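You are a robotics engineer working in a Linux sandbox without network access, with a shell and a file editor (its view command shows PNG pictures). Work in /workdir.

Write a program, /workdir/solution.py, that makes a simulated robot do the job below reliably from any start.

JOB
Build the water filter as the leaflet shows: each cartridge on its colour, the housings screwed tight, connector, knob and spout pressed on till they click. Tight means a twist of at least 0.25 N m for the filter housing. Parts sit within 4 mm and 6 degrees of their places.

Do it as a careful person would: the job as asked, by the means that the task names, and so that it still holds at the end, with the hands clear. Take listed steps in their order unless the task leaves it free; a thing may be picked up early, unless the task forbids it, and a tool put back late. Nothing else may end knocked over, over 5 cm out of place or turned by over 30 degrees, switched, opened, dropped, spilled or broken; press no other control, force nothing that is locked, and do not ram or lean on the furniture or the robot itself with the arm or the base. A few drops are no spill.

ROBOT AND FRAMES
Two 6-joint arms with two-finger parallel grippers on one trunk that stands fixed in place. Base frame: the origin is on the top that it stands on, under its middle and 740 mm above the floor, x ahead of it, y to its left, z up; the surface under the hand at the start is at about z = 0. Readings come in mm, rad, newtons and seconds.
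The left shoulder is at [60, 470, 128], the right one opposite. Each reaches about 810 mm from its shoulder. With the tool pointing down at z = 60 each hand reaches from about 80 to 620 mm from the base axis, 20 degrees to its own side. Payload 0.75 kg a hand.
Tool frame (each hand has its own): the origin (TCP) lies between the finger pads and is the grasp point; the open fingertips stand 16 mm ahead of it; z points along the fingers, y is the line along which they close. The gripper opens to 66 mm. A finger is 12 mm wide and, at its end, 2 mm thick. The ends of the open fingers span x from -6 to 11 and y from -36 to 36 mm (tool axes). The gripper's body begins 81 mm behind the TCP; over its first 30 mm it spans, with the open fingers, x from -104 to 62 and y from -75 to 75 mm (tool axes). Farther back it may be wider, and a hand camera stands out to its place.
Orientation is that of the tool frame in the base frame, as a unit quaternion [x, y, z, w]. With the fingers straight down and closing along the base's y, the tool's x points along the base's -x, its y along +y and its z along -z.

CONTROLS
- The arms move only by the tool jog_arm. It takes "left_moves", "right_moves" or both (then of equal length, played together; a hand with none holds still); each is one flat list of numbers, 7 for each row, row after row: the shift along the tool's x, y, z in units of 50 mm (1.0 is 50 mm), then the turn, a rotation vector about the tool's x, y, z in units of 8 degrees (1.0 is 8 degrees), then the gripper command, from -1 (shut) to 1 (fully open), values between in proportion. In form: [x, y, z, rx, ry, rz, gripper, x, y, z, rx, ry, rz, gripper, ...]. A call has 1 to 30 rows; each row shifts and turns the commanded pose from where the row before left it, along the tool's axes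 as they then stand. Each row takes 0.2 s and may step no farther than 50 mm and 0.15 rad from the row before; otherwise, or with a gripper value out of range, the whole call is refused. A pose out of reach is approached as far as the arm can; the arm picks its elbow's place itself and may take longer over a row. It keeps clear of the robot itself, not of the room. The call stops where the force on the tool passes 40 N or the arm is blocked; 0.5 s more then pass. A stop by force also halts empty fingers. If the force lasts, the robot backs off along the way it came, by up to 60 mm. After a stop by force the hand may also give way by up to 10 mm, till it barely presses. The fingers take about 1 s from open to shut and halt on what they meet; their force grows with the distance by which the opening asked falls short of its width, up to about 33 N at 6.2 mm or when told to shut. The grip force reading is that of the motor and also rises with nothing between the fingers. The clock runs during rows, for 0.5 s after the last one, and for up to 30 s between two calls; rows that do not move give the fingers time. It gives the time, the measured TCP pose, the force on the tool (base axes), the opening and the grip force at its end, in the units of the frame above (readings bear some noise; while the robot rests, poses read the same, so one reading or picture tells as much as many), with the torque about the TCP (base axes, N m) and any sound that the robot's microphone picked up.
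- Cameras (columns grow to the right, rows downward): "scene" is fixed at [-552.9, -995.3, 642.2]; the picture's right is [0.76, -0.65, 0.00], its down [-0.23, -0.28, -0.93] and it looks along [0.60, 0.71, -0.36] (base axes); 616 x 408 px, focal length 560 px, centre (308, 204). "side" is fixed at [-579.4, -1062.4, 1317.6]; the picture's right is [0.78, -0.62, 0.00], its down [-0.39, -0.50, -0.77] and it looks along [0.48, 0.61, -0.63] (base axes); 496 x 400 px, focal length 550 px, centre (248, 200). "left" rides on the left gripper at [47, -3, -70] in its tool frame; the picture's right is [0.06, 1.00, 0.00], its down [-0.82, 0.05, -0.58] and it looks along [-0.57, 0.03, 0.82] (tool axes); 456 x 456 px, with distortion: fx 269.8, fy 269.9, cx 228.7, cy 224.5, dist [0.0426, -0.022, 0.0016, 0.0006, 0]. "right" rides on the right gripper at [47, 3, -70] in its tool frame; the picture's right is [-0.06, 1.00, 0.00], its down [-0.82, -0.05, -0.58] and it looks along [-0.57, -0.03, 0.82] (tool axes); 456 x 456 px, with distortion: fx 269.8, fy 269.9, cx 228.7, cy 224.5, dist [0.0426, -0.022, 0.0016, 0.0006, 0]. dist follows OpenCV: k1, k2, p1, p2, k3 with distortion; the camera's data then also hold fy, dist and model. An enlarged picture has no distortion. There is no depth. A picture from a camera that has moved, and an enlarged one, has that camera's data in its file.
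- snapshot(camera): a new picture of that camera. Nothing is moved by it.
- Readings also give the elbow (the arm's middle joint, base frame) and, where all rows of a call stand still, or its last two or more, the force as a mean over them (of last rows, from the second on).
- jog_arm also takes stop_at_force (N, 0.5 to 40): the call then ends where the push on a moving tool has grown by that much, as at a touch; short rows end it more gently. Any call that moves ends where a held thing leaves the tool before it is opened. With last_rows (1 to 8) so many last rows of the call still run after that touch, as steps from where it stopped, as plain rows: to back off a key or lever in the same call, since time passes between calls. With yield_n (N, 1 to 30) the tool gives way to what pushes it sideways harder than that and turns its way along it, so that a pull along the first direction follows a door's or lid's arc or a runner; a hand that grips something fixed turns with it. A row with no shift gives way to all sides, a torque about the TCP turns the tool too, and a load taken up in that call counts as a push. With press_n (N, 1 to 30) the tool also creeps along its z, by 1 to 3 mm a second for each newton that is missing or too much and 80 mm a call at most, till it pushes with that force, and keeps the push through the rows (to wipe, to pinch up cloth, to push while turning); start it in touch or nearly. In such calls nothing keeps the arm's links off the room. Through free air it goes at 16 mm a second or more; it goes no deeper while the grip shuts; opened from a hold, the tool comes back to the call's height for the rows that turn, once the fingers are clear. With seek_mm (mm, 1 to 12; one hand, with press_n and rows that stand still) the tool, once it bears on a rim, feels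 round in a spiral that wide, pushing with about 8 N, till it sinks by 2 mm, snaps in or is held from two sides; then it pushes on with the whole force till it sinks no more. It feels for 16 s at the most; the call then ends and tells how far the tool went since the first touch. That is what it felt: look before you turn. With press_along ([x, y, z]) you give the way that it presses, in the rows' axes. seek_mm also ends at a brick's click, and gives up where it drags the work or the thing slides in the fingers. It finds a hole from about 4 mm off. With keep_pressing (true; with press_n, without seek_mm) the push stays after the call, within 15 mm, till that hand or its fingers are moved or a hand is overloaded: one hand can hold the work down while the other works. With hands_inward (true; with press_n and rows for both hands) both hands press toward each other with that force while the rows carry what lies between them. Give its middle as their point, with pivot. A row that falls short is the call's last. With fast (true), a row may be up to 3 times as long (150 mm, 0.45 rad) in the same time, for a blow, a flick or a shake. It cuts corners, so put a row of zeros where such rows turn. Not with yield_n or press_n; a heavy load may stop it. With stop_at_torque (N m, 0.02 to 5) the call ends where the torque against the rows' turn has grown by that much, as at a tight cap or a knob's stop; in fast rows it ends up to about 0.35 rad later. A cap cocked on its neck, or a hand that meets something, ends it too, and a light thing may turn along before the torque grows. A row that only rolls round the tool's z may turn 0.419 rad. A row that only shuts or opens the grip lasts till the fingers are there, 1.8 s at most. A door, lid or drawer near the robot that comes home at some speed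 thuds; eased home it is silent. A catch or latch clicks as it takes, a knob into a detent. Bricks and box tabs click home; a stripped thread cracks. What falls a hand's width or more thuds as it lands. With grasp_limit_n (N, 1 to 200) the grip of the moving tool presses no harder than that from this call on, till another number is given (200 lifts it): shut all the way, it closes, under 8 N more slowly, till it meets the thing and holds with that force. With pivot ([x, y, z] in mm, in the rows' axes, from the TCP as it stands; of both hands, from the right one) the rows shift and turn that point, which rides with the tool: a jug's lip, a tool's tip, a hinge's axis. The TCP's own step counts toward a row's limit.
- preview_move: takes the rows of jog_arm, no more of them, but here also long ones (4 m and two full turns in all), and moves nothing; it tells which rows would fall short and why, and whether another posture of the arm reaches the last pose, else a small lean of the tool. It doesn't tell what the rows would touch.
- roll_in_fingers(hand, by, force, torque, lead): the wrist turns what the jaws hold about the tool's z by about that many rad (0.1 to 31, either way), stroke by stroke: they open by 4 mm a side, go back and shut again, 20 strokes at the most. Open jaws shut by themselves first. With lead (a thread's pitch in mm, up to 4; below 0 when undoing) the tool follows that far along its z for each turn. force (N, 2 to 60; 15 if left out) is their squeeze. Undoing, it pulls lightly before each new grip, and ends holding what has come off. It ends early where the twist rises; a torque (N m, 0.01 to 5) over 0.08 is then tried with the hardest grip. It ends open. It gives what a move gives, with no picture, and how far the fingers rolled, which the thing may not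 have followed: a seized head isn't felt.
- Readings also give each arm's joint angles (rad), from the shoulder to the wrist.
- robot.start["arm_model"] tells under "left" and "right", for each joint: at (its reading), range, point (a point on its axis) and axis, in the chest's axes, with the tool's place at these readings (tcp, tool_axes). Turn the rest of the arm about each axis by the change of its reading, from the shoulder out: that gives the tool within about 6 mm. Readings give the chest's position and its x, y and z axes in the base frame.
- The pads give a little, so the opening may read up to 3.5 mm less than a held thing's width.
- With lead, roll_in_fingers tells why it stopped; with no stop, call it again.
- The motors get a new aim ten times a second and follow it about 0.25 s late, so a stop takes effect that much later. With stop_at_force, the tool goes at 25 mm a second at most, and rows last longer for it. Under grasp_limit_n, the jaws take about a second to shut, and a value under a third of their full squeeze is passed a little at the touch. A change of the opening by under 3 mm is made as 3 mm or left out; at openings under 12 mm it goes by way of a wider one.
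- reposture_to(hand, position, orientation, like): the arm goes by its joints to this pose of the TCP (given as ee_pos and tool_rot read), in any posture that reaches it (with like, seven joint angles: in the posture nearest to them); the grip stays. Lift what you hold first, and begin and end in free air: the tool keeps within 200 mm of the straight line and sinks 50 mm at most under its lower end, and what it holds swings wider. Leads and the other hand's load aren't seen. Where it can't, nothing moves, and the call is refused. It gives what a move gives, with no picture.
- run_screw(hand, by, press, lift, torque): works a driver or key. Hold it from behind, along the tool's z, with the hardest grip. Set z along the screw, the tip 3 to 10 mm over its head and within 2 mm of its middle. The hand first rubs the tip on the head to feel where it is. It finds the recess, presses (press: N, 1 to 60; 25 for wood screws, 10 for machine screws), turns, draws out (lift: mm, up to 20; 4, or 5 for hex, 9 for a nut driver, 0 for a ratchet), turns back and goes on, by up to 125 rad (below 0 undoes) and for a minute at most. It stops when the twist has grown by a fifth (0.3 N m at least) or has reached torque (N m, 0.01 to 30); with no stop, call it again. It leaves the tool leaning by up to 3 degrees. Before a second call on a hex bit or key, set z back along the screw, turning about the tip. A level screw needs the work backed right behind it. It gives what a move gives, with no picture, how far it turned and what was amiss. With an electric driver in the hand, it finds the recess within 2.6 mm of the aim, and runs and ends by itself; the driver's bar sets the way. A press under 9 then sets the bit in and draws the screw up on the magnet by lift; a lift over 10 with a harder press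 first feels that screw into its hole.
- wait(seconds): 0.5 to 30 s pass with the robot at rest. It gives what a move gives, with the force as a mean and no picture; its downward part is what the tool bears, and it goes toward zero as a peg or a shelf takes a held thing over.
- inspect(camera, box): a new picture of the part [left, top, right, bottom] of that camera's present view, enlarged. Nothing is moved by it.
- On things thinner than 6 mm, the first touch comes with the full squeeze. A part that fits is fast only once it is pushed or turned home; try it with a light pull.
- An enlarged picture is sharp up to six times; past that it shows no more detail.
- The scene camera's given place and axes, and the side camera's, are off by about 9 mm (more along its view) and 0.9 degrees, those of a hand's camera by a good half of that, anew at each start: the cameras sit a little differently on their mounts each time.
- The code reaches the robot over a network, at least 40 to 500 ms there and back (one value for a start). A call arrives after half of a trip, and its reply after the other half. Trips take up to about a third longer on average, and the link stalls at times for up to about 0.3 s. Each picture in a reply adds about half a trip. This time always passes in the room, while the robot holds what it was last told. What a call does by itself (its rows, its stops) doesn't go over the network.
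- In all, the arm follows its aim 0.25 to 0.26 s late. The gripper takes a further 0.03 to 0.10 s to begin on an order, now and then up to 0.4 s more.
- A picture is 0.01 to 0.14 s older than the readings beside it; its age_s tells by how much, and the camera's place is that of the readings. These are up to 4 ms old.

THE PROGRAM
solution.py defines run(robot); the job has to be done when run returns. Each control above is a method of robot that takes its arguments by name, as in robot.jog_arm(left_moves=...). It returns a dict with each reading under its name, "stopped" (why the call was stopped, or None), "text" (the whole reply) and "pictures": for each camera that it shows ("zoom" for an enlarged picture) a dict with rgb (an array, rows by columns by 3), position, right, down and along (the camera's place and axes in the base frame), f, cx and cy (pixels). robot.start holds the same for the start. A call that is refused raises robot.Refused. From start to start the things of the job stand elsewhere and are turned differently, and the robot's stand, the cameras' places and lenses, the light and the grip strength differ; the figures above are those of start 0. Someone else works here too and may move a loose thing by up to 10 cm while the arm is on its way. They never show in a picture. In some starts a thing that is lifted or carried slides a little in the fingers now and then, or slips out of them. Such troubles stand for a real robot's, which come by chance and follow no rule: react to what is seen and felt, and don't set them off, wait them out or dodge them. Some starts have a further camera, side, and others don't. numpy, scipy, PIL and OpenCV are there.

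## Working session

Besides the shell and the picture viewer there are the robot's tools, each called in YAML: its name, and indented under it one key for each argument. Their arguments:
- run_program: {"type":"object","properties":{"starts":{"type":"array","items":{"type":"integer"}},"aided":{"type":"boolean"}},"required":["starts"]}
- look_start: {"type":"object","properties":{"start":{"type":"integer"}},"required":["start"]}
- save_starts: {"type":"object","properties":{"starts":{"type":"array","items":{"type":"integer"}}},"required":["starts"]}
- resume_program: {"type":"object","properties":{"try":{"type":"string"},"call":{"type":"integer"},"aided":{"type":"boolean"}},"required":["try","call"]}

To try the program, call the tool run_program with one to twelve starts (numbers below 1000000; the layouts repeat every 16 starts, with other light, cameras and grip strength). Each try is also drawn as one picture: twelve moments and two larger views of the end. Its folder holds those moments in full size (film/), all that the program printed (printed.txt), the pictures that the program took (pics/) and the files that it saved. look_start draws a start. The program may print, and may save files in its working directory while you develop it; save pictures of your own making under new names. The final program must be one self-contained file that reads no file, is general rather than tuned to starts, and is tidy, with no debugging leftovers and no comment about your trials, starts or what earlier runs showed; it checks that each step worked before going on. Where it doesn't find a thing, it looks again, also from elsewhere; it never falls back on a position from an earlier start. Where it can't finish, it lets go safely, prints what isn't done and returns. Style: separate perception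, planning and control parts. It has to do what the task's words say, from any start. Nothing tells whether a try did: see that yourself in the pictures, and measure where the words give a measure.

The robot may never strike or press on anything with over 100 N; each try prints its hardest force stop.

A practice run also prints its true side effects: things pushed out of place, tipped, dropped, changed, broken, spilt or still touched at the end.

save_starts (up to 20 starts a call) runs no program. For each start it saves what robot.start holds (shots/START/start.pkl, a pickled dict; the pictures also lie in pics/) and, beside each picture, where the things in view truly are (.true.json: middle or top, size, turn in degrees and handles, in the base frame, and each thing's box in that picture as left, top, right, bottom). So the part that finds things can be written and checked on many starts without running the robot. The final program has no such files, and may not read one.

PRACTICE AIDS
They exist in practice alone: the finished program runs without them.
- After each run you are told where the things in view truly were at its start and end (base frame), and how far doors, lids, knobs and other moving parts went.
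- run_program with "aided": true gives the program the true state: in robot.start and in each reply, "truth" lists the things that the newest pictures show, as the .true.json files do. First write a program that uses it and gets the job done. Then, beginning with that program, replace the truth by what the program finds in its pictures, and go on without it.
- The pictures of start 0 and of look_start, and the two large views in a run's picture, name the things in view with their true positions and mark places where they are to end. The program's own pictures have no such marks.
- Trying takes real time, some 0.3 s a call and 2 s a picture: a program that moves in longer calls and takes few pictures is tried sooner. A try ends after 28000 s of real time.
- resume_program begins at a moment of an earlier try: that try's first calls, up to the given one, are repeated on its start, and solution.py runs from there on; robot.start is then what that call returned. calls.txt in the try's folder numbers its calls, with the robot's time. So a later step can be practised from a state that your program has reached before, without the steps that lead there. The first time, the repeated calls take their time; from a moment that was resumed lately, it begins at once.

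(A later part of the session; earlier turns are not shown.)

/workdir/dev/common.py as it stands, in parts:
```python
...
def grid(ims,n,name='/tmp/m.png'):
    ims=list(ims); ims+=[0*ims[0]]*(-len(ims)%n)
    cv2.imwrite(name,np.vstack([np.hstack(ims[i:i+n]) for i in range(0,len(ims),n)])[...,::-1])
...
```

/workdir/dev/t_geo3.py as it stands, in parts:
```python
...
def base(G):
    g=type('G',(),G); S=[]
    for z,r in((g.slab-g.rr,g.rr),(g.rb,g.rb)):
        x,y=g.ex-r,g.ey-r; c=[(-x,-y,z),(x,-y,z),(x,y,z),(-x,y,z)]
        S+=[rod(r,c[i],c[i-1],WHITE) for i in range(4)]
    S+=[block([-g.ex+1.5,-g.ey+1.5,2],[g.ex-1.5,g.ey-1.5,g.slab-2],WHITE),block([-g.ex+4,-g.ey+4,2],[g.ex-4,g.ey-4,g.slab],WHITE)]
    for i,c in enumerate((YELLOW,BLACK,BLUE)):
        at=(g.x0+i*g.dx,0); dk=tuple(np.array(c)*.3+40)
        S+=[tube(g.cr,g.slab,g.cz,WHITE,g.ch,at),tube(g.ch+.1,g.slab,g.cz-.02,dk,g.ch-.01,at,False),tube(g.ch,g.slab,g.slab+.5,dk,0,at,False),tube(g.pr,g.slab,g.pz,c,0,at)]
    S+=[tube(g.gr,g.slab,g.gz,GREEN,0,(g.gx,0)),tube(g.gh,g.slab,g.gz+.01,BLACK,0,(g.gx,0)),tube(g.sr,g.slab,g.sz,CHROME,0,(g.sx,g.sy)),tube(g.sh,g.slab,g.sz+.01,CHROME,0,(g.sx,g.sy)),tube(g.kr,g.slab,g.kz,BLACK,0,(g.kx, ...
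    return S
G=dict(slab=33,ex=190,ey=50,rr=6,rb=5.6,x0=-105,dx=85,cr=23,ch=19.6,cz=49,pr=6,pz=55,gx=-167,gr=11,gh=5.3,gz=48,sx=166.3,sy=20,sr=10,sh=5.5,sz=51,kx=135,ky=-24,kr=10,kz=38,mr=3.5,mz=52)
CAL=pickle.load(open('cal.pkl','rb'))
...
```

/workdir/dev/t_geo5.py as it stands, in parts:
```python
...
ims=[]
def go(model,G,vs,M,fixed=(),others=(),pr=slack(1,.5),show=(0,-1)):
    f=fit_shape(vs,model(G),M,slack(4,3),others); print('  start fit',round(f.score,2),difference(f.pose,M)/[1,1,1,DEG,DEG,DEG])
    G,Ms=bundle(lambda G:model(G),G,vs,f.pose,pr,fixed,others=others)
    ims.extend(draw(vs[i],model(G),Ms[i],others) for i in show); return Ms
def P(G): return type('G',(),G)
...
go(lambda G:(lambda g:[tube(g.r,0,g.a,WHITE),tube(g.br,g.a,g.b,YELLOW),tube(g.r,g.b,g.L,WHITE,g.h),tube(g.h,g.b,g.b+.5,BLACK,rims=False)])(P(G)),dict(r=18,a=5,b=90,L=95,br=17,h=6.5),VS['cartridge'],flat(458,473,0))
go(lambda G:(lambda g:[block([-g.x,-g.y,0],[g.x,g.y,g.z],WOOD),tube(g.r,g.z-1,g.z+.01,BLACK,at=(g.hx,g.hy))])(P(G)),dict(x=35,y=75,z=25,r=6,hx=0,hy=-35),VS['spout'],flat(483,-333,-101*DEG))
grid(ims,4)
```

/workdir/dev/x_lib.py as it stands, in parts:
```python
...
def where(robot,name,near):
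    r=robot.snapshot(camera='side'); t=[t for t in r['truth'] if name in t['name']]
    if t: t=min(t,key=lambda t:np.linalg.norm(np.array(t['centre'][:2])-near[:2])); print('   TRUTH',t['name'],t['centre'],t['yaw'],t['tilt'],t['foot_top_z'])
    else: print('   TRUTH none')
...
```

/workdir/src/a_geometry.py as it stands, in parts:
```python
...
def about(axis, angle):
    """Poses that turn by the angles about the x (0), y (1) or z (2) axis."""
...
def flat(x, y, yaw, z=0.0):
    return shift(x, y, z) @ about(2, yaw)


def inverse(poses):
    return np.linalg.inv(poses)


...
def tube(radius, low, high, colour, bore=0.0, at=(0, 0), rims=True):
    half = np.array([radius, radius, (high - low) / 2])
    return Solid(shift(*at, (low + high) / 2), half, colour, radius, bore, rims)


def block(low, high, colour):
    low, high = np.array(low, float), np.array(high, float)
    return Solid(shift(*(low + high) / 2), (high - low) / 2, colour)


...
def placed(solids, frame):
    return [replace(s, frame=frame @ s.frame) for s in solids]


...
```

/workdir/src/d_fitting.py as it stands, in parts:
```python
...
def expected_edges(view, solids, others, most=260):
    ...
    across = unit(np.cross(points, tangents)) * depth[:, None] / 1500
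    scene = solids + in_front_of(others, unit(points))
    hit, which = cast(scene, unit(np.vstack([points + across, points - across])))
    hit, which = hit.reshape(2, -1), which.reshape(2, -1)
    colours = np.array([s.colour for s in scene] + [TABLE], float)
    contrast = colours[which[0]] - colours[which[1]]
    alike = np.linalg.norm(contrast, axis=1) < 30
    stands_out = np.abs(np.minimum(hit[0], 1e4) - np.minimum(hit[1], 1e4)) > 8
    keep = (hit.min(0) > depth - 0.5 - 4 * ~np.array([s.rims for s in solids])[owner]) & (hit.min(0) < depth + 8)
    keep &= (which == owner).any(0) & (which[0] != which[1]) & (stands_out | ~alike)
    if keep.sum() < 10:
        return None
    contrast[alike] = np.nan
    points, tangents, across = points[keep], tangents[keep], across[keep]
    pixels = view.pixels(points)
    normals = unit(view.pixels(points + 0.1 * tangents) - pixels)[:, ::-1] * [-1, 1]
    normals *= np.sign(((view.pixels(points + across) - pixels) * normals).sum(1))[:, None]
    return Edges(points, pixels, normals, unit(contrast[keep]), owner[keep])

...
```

View /tmp/m.png

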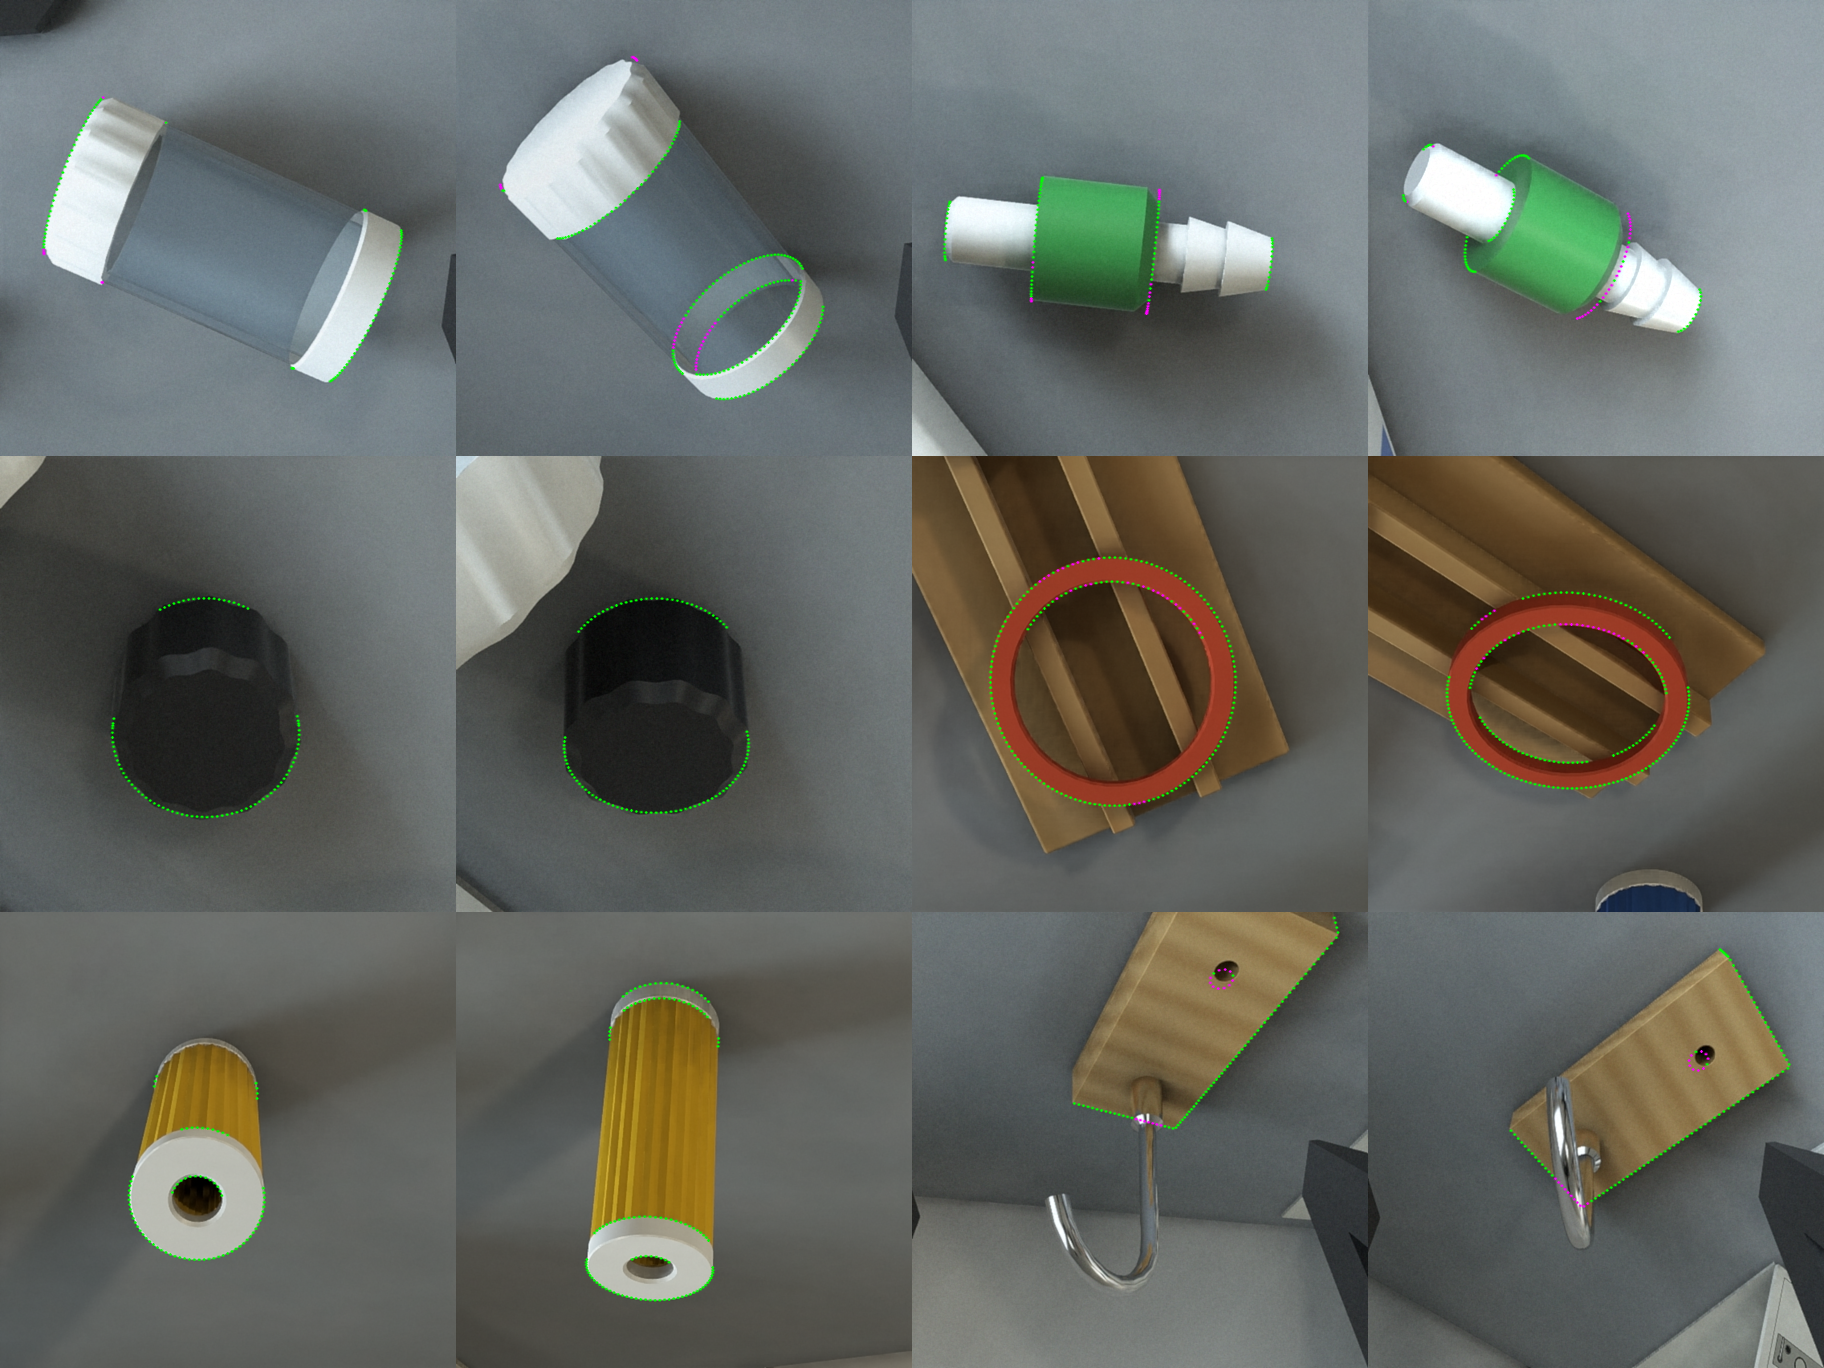

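```bash
cd /workdir/src; python3 - <<'E'
s=open('d_fitting.py').read()
old=s[s.index("    keep = (hit.min(0) > depth"):s.index("    if keep.sum() < 10")]
new='''    own = which == owner
    keep = np.where(own, np.abs(hit - depth) < 5, hit > depth - 0.6).all(0)
    keep &= (own[0] != own[1]) & (stands_out | ~alike)
'''
s=s.replace(old,new); open('d_fitting.py','w').write(s)
s=open('../dev/t_geo3.py').read()
s=s.replace("slab=33,","slab=34.2,").replace("rb=5.6","rb=7.3").replace("cz=49,","cz=50.2,").replace("pz=55,","pz=55.8,").replace("gz=48,","gz=49,").replace("sz=51,","sz=52.6,").replace("kz=38,","kz=39.7,").replace("mz=52)","mz=52.2)").replace("mr=3.5","mr=4.1").replace("for z,r in((g.slab-g.rr,g.rr),(g.rb,g.rb)):","for z,r in((g.slab-g.rr,g.rr),(g.rb,g.rr)):")
open('../dev/t_geo3.py','w').write(s)
s=open('../dev/t_geo5.py').read()
s=s.replace("grid(ims,4)",'''def spout(G):
    g=P(G); a=np.linspace(0,g.sw*DEG*10,9); pts=[(0,0,g.s1)]+[(g.R*(1-np.cos(t)),0,g.h+g.R*np.sin(t)) for t in a]
    return [tube(5,0,21,CHROME),tube(g.sr,g.s0,g.s1,CHROME)]+[rod(g.r,p,q,CHROME) for p,q in zip(pts,pts[1:])]
holder=placed([block([-35,-75,0],[35,75,25],WOOD)],flat(485,-333.5,-100.2*DEG))
Ms=go(spout,dict(sr=9,s0=21,s1=46,R=34,h=119,sw=16,r=5),VS['spout']+VS['foot'],flat(526,-343,-131*DEG,4)@about(1,3*DEG),others=holder,show=(0,1,5,6)); print(Ms[0], inverse(flat(485,-333.5,-100.2*DEG))@Ms[0])
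grid(ims[2:4]+ims[-6:],4)''').replace("hx=0,hy=-35","hx=-2,hy=-38")
open('../dev/t_geo5.py','w').write(s)
E
cd ../dev; python3 t_geo4.py cal; python3 t_geo5.py
```

```text
007_start3 52.056855175448575 [294.59  47.86 -89.73] 0.4776754379272461
007_start6 40.907654986969725 [313.28  47.54 -94.24] 0.3486440181732178
0.8828505242611343 {'slab': 34.1, 'ex': 190.0, 'ey': 49.9, 'rr': 5.6, 'rb': 7.0, 'x0': -104.9, 'dx': 85.0, 'cr': 23.0, 'ch': 19.6, 'cz': 50.2, 'pr': 6.0, 'pz': 55.7, 'gx': -167.0, 'gr': 10.9, 'gh': 5.3, 'gz': 48.9, 'sx': 166.4, 'sy': 19.8, 'sr': 10.0, 'sh': 5.8, 'sz': 52.9, 'kx': 134.7, 'ky': -23.9, 'kr': 9.8, 'kz': 39.8, 'mr': 4.1, 'mz': 52.3}
0.021092153882601463
  start fit 0.65 [ 2.05 -1.12 -0.82 -0.4   0.2   0.5 ]
[0.71 0.68 0.89 0.86] {'r': 28.7, 'h': 12.2, 'b': 27.0, 'cr': 28.1, 'c0': 82.2, 'L': 101.4}
  start fit 0.73 [ 0.66 -2.11 -0.41 -0.1  -0.11  0.73]
[0.74 0.82 0.84] {'pr': 5.0, 'g0': 13.7, 'g1': 31.7, 'gr': 9.3, 'br': 4.7, 'L': 49.7}
  start fit 0.92 [ 0.44 -0.44 -2.01  0.16  0.7  -0.  ]
[0.92 1.  ] {'r': 14.3, 'L': 18.7}
  start fit 0.8 [-0.82  0.24 -0.16  0.66  1.04 -0.  ]
[0.68 0.85 0.82] {'r': 29.5, 'b': 24.2, 'L': 4.3}
  start fit 0.84 [-0.95 -0.05 -0.91  0.22 -0.16  0.  ]
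[1. 1. 1.] {'r': 18.1, 'a': 6.6, 'b': 89.8, 'L': 95.3, 'br': 17.8, 'h': 6.9}
  start fit 0.85 [ 2.15 -0.17 -1.17 -0.02 -0.07  0.81]
[0.94 0.83 0.95 0.93 0.97 0.9 ] {'x': 35.1, 'y': 75.2, 'z': 24.7, 'r': 5.5, 'hx': 0.2, 'hy': -40.1}
  start fit 0.62 [ 5.74  3.55 -0.03  1.3  -2.04  2.32]
[0.58 0.46 0.76 0.58 0.58 0.85 0.66 0.88] {'sr': 9.0, 's0': 20.1, 's1': 47.1, 'R': 33.4, 'h': 119.1, 'sw': 16.3, 'r': 4.9}
[[  -0.62    0.78   -0.07  532.38]
 [  -0.78   -0.63   -0.05 -340.05]
 [  -0.09    0.02    1.      3.52]
 [   0.      0.      0.      1.  ]] [[ 0.87  0.48  0.07 -1.94]
 [-0.48  0.88 -0.06 47.79]
 [-0.09  0.02  1.    3.52]
 [ 0.    0.    0.    1.  ]]
```

View /tmp/m.png

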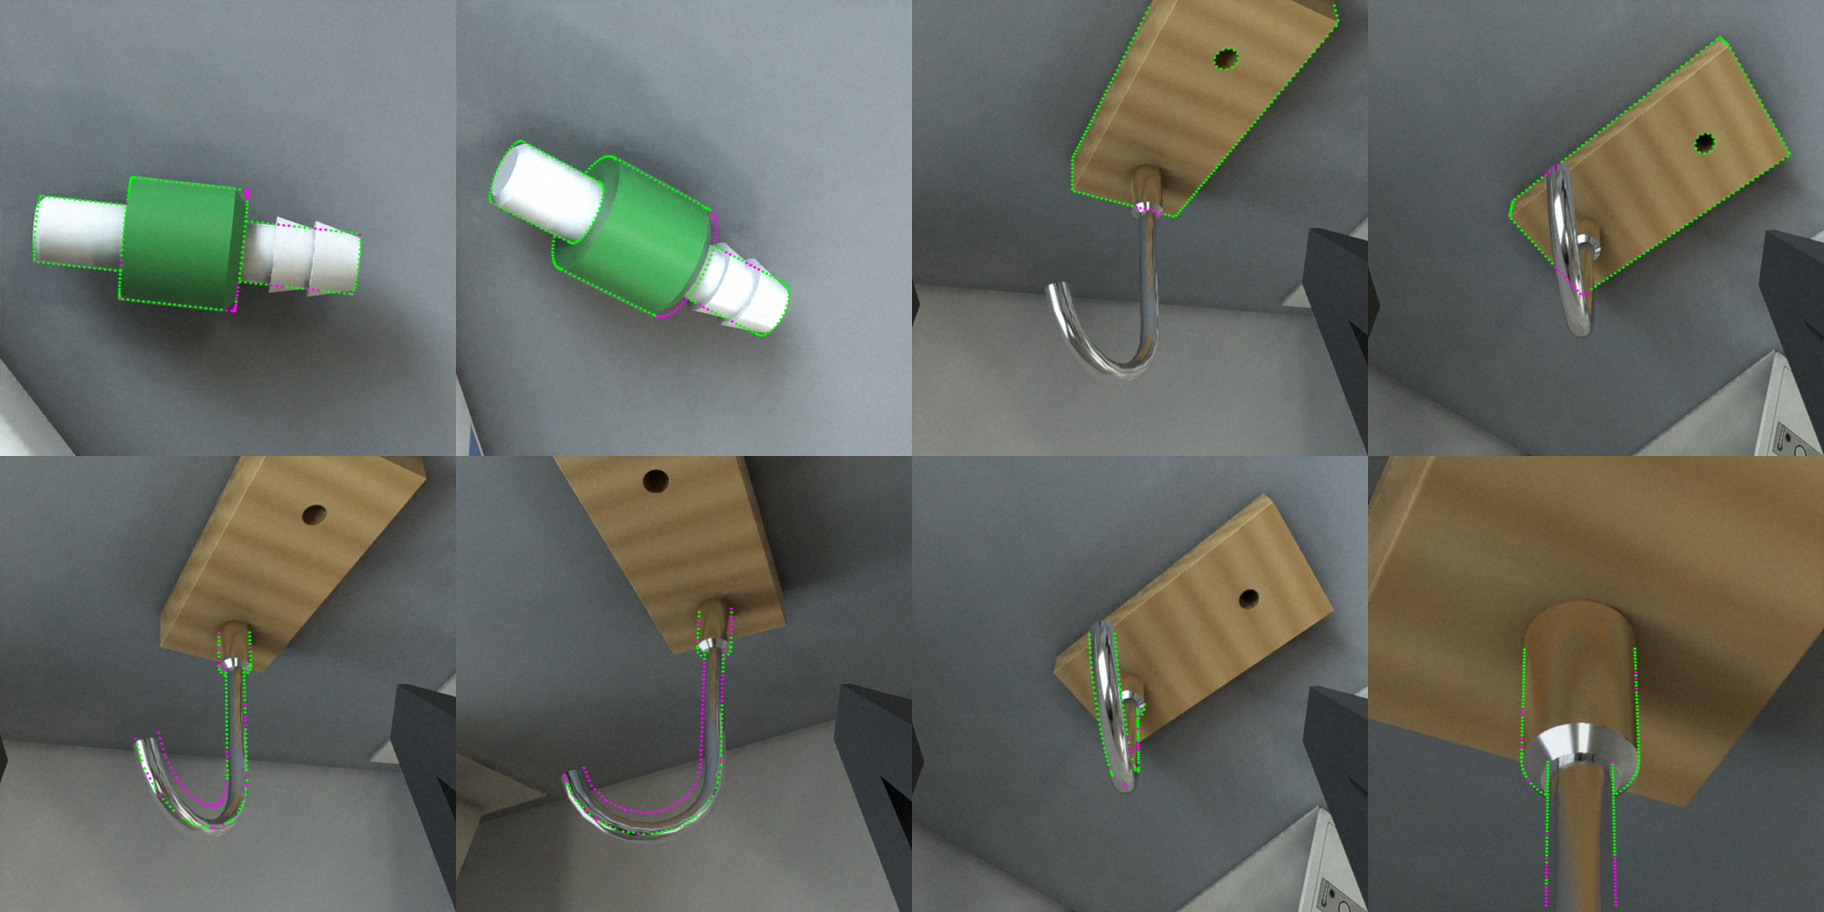

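```bash
cd /workdir && ls -la . src dev && cat src/a_geometry.py src/b_robot_model.py src/c_part_models.py
```

```text
.:
total 44
drwxr-xr-x  8 agent agent 4096 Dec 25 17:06 .
drwxr-xr-x 22 root  root  4096 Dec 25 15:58 ..
drwxr-xr-x  2 agent agent 4096 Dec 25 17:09 dev
drwxr-xr-x  2 agent agent 4096 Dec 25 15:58 pics
drwxr-xr-x 26 agent agent 4096 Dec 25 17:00 runs
drwxr-xr-x 18 agent agent 4096 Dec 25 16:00 shots
-rw-r--r--  1 agent agent 8734 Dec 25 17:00 solution.py
drwxr-xr-x  2 agent agent 4096 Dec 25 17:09 src
drwxr-xr-x  3 agent agent 4096 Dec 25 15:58 start0

dev:
total 164
drwxr-xr-x 2 agent agent 4096 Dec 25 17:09 .
drwxr-xr-x 8 agent agent 4096 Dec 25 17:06 ..
-rw-r--r-- 1 agent agent 1391 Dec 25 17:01 cal.pkl
-rw-r--r-- 1 agent agent  581 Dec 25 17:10 cal3.pkl
-rw-r--r-- 1 agent agent 1222 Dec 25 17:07 common.py
-rw-r--r-- 1 agent agent 1080 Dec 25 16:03 e1.py
-rw-r--r-- 1 agent agent  976 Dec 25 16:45 e10.py
-rw-r--r-- 1 agent agent 1322 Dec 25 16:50 e11.py
-rw-r--r-- 1 agent agent  840 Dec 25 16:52 e12.py
-rw-r--r-- 1 agent agent 2480 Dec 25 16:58 e13.py
-rw-r--r-- 1 agent agent 1718 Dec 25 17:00 e13b.py
-rw-r--r-- 1 agent agent  648 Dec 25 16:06 e2.py
-rw-r--r-- 1 agent agent 1096 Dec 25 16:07 e3.py
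-rw-r--r-- 1 agent agent  876 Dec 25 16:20 e4.py
-rw-r--r-- 1 agent agent 1849 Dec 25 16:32 e5.py
-rw-r--r-- 1 agent agent 1218 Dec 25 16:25 e6.py
-rw-r--r-- 1 agent agent  764 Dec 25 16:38 e7.py
-rw-r--r-- 1 agent agent 1032 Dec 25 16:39 e8.py
-rw-r--r-- 1 agent agent  442 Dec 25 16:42 e9.py
-rw-r--r-- 1 agent agent 1048 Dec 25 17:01 t_cal3.py
-rw-r--r-- 1 agent agent 1977 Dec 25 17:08 t_cal4.py
-rw-r--r-- 1 agent agent  518 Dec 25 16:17 t_err.py
-rw-r--r-- 1 agent agent 2305 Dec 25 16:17 t_err2.py
-rw-r--r-- 1 agent agent 1235 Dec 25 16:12 t_geo0.py
-rw-r--r-- 1 agent agent 1792 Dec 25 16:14 t_geo1.py
-rw-r--r-- 1 agent agent 1480 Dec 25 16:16 t_geo2.py
-rw-r--r-- 1 agent agent 1932 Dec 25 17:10 t_geo3.py
-rw-r--r-- 1 agent agent 3270 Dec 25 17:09 t_geo4.py
-rw-r--r-- 1 agent agent 2160 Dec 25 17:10 t_geo5.py
-rw-r--r-- 1 agent agent 1030 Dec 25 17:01 t_hand.py
-rw-r--r-- 1 agent agent  718 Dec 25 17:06 t_kin.py
-rw-r--r-- 1 agent agent  682 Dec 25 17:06 t_kin2.py
-rw-r--r-- 1 agent agent 1157 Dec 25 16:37 t_lay.py
-rw-r--r-- 1 agent agent 1477 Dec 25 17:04 t_parts.py
-rw-r--r-- 1 agent agent 1319 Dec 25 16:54 t_stiff.py
-rw-r--r-- 1 agent agent  704 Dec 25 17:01 x_cal.py
-rw-r--r-- 1 agent agent 9382 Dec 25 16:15 x_fit.py
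-rw-r--r-- 1 agent agent 7016 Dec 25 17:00 x_lib.py

src:
total 44
drwxr-xr-x 2 agent agent  4096 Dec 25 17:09 .
drwxr-xr-x 8 agent agent  4096 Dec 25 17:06 ..
-rw-r--r-- 1 agent agent  6315 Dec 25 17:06 a_geometry.py
-rw-r--r-- 1 agent agent  6403 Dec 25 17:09 b_robot_model.py
-rw-r--r-- 1 agent agent   383 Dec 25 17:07 c_part_models.py
-rw-r--r-- 1 agent agent 10455 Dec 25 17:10 d_fitting.py
-rw-r--r-- 1 agent agent  2180 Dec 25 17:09 e_calibration.py
"""Builds the water filter: rings, cartridges, housings, knob, connector and spout.

Lengths are in mm, angles in rad, poses are 4 x 4 matrices in the base frame.
The file has five parts: geometry, models, perception, planning and control.
"""
import itertools
from dataclasses import dataclass, field, replace

import cv2
import numpy as np
from scipy.optimize import least_squares
from scipy.spatial.transform import Rotation

# ======================================================================
# Geometry
# ======================================================================

UP = np.array([0.0, 0.0, 1.0])
DEG = np.pi / 180


class Trouble(Exception):
    """A step did not work out; it may be tried anew."""


def unit(v):
    return v / np.maximum(np.linalg.norm(v, axis=-1, keepdims=True), 1e-12)


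def turn(vector):
    return Rotation.from_rotvec(vector).as_matrix()


def turn_vector(matrix):
    return Rotation.from_matrix(matrix).as_rotvec()


def about(axis, angle):
    """Poses that turn by the angles about the x (0), y (1) or z (2) axis."""
    angle = np.asarray(angle, float)
    out = np.broadcast_to(np.eye(4), angle.shape + (4, 4)).copy()
    i, j = (axis + 1) % 3, (axis + 2) % 3
    out[..., i, i] = out[..., j, j] = np.cos(angle)
    out[..., j, i] = np.sin(angle)
    out[..., i, j] = -np.sin(angle)
    return out


def pose(rotation, position):
    out = np.eye(4)
    out[:3, :3], out[:3, 3] = rotation, position
    return out


def shift(x=0.0, y=0.0, z=0.0):
    return pose(np.eye(3), (x, y, z))


def flat(x, y, yaw, z=0.0):
    return shift(x, y, z) @ about(2, yaw)


def inverse(poses):
    return np.linalg.inv(poses)


def carry(poses, points):
    """The points, given in the frames of the poses, in the outer frame."""
    moved = np.asarray(points, float) @ np.swapaxes(poses[..., :3, :3], -1, -2)
    return moved + (poses[..., None, :3, 3] if np.ndim(points) > 1 else poses[..., :3, 3])


def heading(frame):
    return np.arctan2(frame[1, 0], frame[0, 0])


def wrap(angle):
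    return (angle + np.pi) % (2 * np.pi) - np.pi


def angle_between(a, b):
    return np.arccos(np.clip(np.sum(a * b, axis=-1), -1, 1))


def swing(a, b):
    """The smallest rotation that takes the direction a to the direction b."""
    return turn(unit(np.cross(a, b)) * angle_between(a, b))


def difference(a, b):
    """Shift and turn, in outer axes, that lead from pose b to pose a."""
    return np.r_[a[:3, 3] - b[:3, 3], turn_vector(a[:3, :3] @ b[:3, :3].T)]


def nudged(frame, step):
    return pose(turn(step[3:]) @ frame[:3, :3], frame[:3, 3] + step[:3])


def circle(radius, z, count=12, start=0.0, end=2 * np.pi):
    a = start + (end - start) * (np.arange(count) + 0.5) / count
    return np.c_[radius * np.cos(a), radius * np.sin(a), np.full(count, z)]


def lattice(xs, ys, zs):
    return np.array(list(itertools.product(*map(np.atleast_1d, (xs, ys, zs)))), float)


@dataclass(frozen=True, eq=False)
class Solid:
    """A box, or a cylinder along z with an optional bore."""
    frame: np.ndarray
    half: np.ndarray
    colour: tuple
    radius: float = 1e4
    bore: float = 0.0
    rims: bool = True

    @property
    def is_round(self):
        return self.radius < 1e3


def tube(radius, low, high, colour, bore=0.0, at=(0, 0), rims=True):
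    half = np.array([radius, radius, (high - low) / 2])
    return Solid(shift(*at, (low + high) / 2), half, colour, radius, bore, rims)


def block(low, high, colour):
    low, high = np.array(low, float), np.array(high, float)
    return Solid(shift(*(low + high) / 2), (high - low) / 2, colour)


def rod(radius, a, b, colour):
    a, b = np.array(a, float), np.array(b, float)
    half = np.array([radius, radius, np.linalg.norm(b - a) / 2])
    return Solid(pose(swing(UP, unit(b - a)), (a + b) / 2), half, colour, radius, rims=False)


def placed(solids, frame):
    return [replace(s, frame=frame @ s.frame) for s in solids]


def cast(solids, rays):
    """Distance to, and number of, the first solid along rays from the origin (-1: none)."""
    frames = np.array([s.frame for s in solids])
    half = np.array([s.half for s in solids])[:, None]
    radii = np.array([[s.radius, s.bore] for s in solids])
    o = -np.einsum("mj,mjk->mk", frames[:, :3, 3], frames[:, :3, :3])[:, None]
    d = rays @ frames[:, :3, :3]
    d = np.where(np.abs(d) < 1e-9, 1e-9, d)
    middle, width = -o / d, half / np.abs(d)
    enter, leave = (middle - width).max(2), (middle + width).min(2)
    slope = d[..., 0] ** 2 + d[..., 1] ** 2
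    nearest = -(o[..., 0] * d[..., 0] + o[..., 1] * d[..., 1]) / slope
    miss = (o[..., 0] ** 2 + o[..., 1] ** 2) / slope - nearest ** 2
    outer = np.sqrt(np.maximum(radii[:, :1] ** 2 / slope - miss, 0))
    inner = np.sqrt(np.maximum(radii[:, 1:] ** 2 / slope - miss, 0))
    enter, leave = np.maximum(enter, nearest - outer), np.minimum(leave, nearest + outer)
    enter = np.where((np.abs(enter - nearest) < inner) & (radii[:, 1:] > 0), nearest + inner, enter)
    enter = np.where((enter < leave) & (enter > 0), enter, np.inf)
    first = enter.argmin(0)
    distance = enter[first, np.arange(len(rays))]
    return distance, np.where(np.isfinite(distance), first, -1)


def distance_to(solids, points, limit=60.0):
    """Signed distance from the points to the nearest solid, cut off at the limit."""
    flat_points = points.reshape(-1, 3)
    best = np.full(len(flat_points), limit)
    if not len(flat_points):
        return best.reshape(points.shape[:-1])
    low, high = flat_points.min(0), flat_points.max(0)
    for s in solids:
        centre = s.frame[:3, 3]
        reach = np.abs(s.frame[:3, :3]) @ s.half + limit
        if np.any(centre + reach < low) or np.any(centre - reach > high):
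            continue
        local = (flat_points - centre) @ s.frame[:3, :3]
        over = np.abs(local) - s.half
        if s.is_round:
            radial = np.hypot(local[:, 0], local[:, 1])
            over[:, 0] = np.maximum(radial - s.radius, s.bore - radial if s.bore else -1e3)
            over[:, 1] = -1e3
        outside = np.maximum(over, 0)
        deepest = np.maximum(np.maximum(over[:, 0], over[:, 1]), over[:, 2])
        best = np.minimum(best, np.sqrt(np.einsum("ij,ij->i", outside, outside)) + np.minimum(deepest, 0))
    return best.reshape(points.shape[:-1])


# ======================================================================
# Models: the arms
# ======================================================================

UPPER_ARM, ELBOW_BEND = np.hypot(300, 59.55), np.arctan2(59.55, 300)
FOREARM, HAND_LENGTH = 300.0, 199.7
JOINT_LOW = np.array([-3.05, -1.815, 0.035, -3.05, -1.833, -3.05])
JOINT_HIGH = np.array([3.05, 1.222, 3.107, 3.05, 2.199, 3.05])
SHOULDERS = {"left": np.array([60.0, 470.0, 128.0]), "right": np.array([60.0, -470.0, 128.0])}
JOINT_SIGNS = {"left": np.array([-1, 1, 1, -1, 1, -1.0]), "right": np.ones(6)}
FULL_OPENING = 66.0
FINGERTIP = 17.0


class Linkage:
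    """Kinematics of one arm, and how its true pose departs from the one that the motors read.

    `errors` holds six joint offsets, six joint compliances under the arm's own weight, the
    shift and turn of the hand camera on its mount, and those of the whole arm on the table.
    """
    EXPECTED = np.r_[np.zeros(6), np.array([0, 0, -0.05, 0.35, 0.4, 0]) * DEG, np.zeros(12)]
    SPREAD = np.r_[np.array([3, 0.7, 0.7, 4, 2, 3, 0.01, 0.04, 0.1, 0.2, 0.2, 0.01]) * DEG,
                   [5.0] * 3, [0.5 * DEG] * 3, 2.5, 2.5, 1.5, 0.25 * DEG, 0.25 * DEG, 0.01 * DEG]

    def __init__(self, side, mount):
        self.shoulder = SHOULDERS[side]
        self.mount = mount
        self.errors = self.EXPECTED.copy()
        self.calibrated = False

    def links(self, q):
        """Frames at the shoulder, elbow, wrist (before and after its pitch) and tool."""
        base = shift(*self.shoulder) @ about(2, q[..., 0])
        elbow = base @ about(1, q[..., 1] + ELBOW_BEND) @ shift(z=UPPER_ARM) @ about(1, q[..., 2] - ELBOW_BEND)
        forearm = elbow @ shift(z=FOREARM) @ about(2, q[..., 3])
        wrist = forearm @ about(1, q[..., 4])
        return base, elbow, forearm, wrist, wrist @ about(2, q[..., 5]) @ shift(z=HAND_LENGTH)

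    def forward(self, q):
        return self.links(q)[-1]

    def solve(self, tools):
        """Joint angles (..., 2, 6) for both wrist postures; NaN where the pose is out of reach."""
        w = tools[..., :3, 3] - tools[..., :3, 2] * HAND_LENGTH - self.shoulder
        waist = np.arctan2(w[..., 1], w[..., 0])
        c = ((w ** 2).sum(-1) - UPPER_ARM ** 2 - FOREARM ** 2) / (2 * UPPER_ARM * FOREARM)
        bend = np.arccos(np.clip(c, -1, 1))
        lean = np.arctan2(np.hypot(w[..., 0], w[..., 1]), w[..., 2])
        lean = lean - np.arctan2(FOREARM * np.sin(bend), UPPER_ARM + FOREARM * np.cos(bend))
        r = about(1, -lean - bend) @ about(2, -waist) @ tools
        q = np.stack([waist, lean - ELBOW_BEND, bend + ELBOW_BEND, np.arctan2(r[..., 1, 2], r[..., 0, 2]),
                      np.arccos(np.clip(r[..., 2, 2], -1, 1)), np.arctan2(r[..., 2, 1], -r[..., 2, 0])], -1)
        q[np.abs(c) > 1] = np.nan
        other = q * [1, 1, 1, 1, -1, 1]
        other[..., [3, 5]] = wrap(q[..., [3, 5]] + np.pi)
        return np.stack([q, other], -2)

    def solve_near(self, tools, like):
        both = self.solve(tools)
        like = np.asarray(like)[..., None, :]
        both = like + wrap(both - like)
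        nearer = np.nan_to_num(np.abs(both - like)).sum(-1).argmin(-1)
        return np.take_along_axis(both, nearer[..., None, None], -2)[..., 0, :]

    def weight_torques(self, q):
        base, elbow, forearm, wrist, tool = self.links(q)
        s, e, w = base[..., :3, 3], elbow[..., :3, 3], wrist[..., :3, 3]
        masses = [(1, (s + e) / 2), (2, (e + w) / 2), (5, carry(tool, [-5, 0, -110]))]
        joints = [(s, base[..., :3, 2]), (s, base[..., :3, 1]), (e, elbow[..., :3, 1]),
                  (w, forearm[..., :3, 2]), (w, wrist[..., :3, 1]), (w, wrist[..., :3, 2])]
        weight = -0.00785 * UP
        return np.stack([sum((np.cross(c - point, weight) * axis).sum(-1) for last, c in masses if last >= j)
                         for j, (point, axis) in enumerate(joints)], -1)

    def true_joints(self, read):
        return read + self.errors[:6] + self.errors[6:12] * self.weight_torques(read)

    def read_joints(self, true):
        return true - (self.true_joints(true - self.errors[:6]) - (true - self.errors[:6]))

    def footing(self):
        return nudged(shift(*self.shoulder), self.errors[18:]) @ shift(*-self.shoulder)

    def true_tool(self, read):
        """Where the tool truly is when the motors read these joint angles."""
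        return self.footing() @ self.forward(self.true_joints(read))

    def readings_for(self, tools, like=None):
        """The joint angles to be read when the tool truly has these poses."""
        tools = inverse(self.footing()) @ tools
        return self.read_joints(self.solve(tools) if like is None else self.solve_near(tools, like))

    def camera_mount(self):
        return nudged(self.mount, self.errors[12:18])


def joint_margin(q):
    """How far the joints are from their limits (negative: beyond them or out of reach)."""
    return np.nan_to_num(np.minimum(q - JOINT_LOW, JOINT_HIGH - q).min(-1), nan=-1.0)


# Cross-sections of a finger: z, its span in x, and its inner and outer face beyond half the opening.
FINGER_SECTIONS = np.array([[FINGERTIP, -1, 10, 0, 2], [0, -6, 14, 0, 9.5], [-20, -14, 19, 1.5, 18],
                            [-40, -24, 28, 3, 26], [-56, -24, 28, 4, 26]])


def finger_corners(opening, side, sections=FINGER_SECTIONS):
    return np.vstack([lattice([x0, x1], side * (opening / 2 + np.array([y0, y1])), z) for z, x0, x1, y0, y1 in sections])


def finger_points(opening):
    """Points on the surface of both fingers."""
    sections = np.array([[np.interp(-z, -FINGER_SECTIONS[:, 0], column) for column in FINGER_SECTIONS.T]
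                         for z in (FINGERTIP, 9, 0, -12, -26, -40, -56)])
    corners = [finger_corners(opening, side, sections) for side in (1, -1)]
    backs = [lattice((x0 + x1) / 2, np.array([1, -1]) * (opening / 2 + y1), z) for z, x0, x1, _, y1 in sections[3:]]
    return np.vstack(corners + backs)


# The hand behind its fingers, as balls (x, y, z, radius): rail, camera, motor, bracket and wrist.
HAND_BALLS = np.array([[x, y, -81, 14] for x in (-9, 9) for y in np.linspace(-65, 65, 7)]
                      + [[51, 0, -79, 15], [30, 0, -82, 8], [-10, 0, -112, 33], [-52, 0, -120, 20]]
                      + [[x, y, z, 20] for x, z in ((-97, -108), (-76, -118)) for y in (-8, 8)]
                      + [[-5, 6, -150, 42], [0, 0, -195, 38]], float)

# ======================================================================
# Models: the things on the table
# ======================================================================

WHITE, TABLE, BLACK = (200, 200, 200), (105, 105, 105), (25, 25, 25)
GREEN, YELLOW, BLUE = (45, 125, 55), (190, 145, 15), (25, 70, 170)
RED, WOOD, CHROME = (170, 55, 35), (150, 110, 60), (np.nan,) * 3
```

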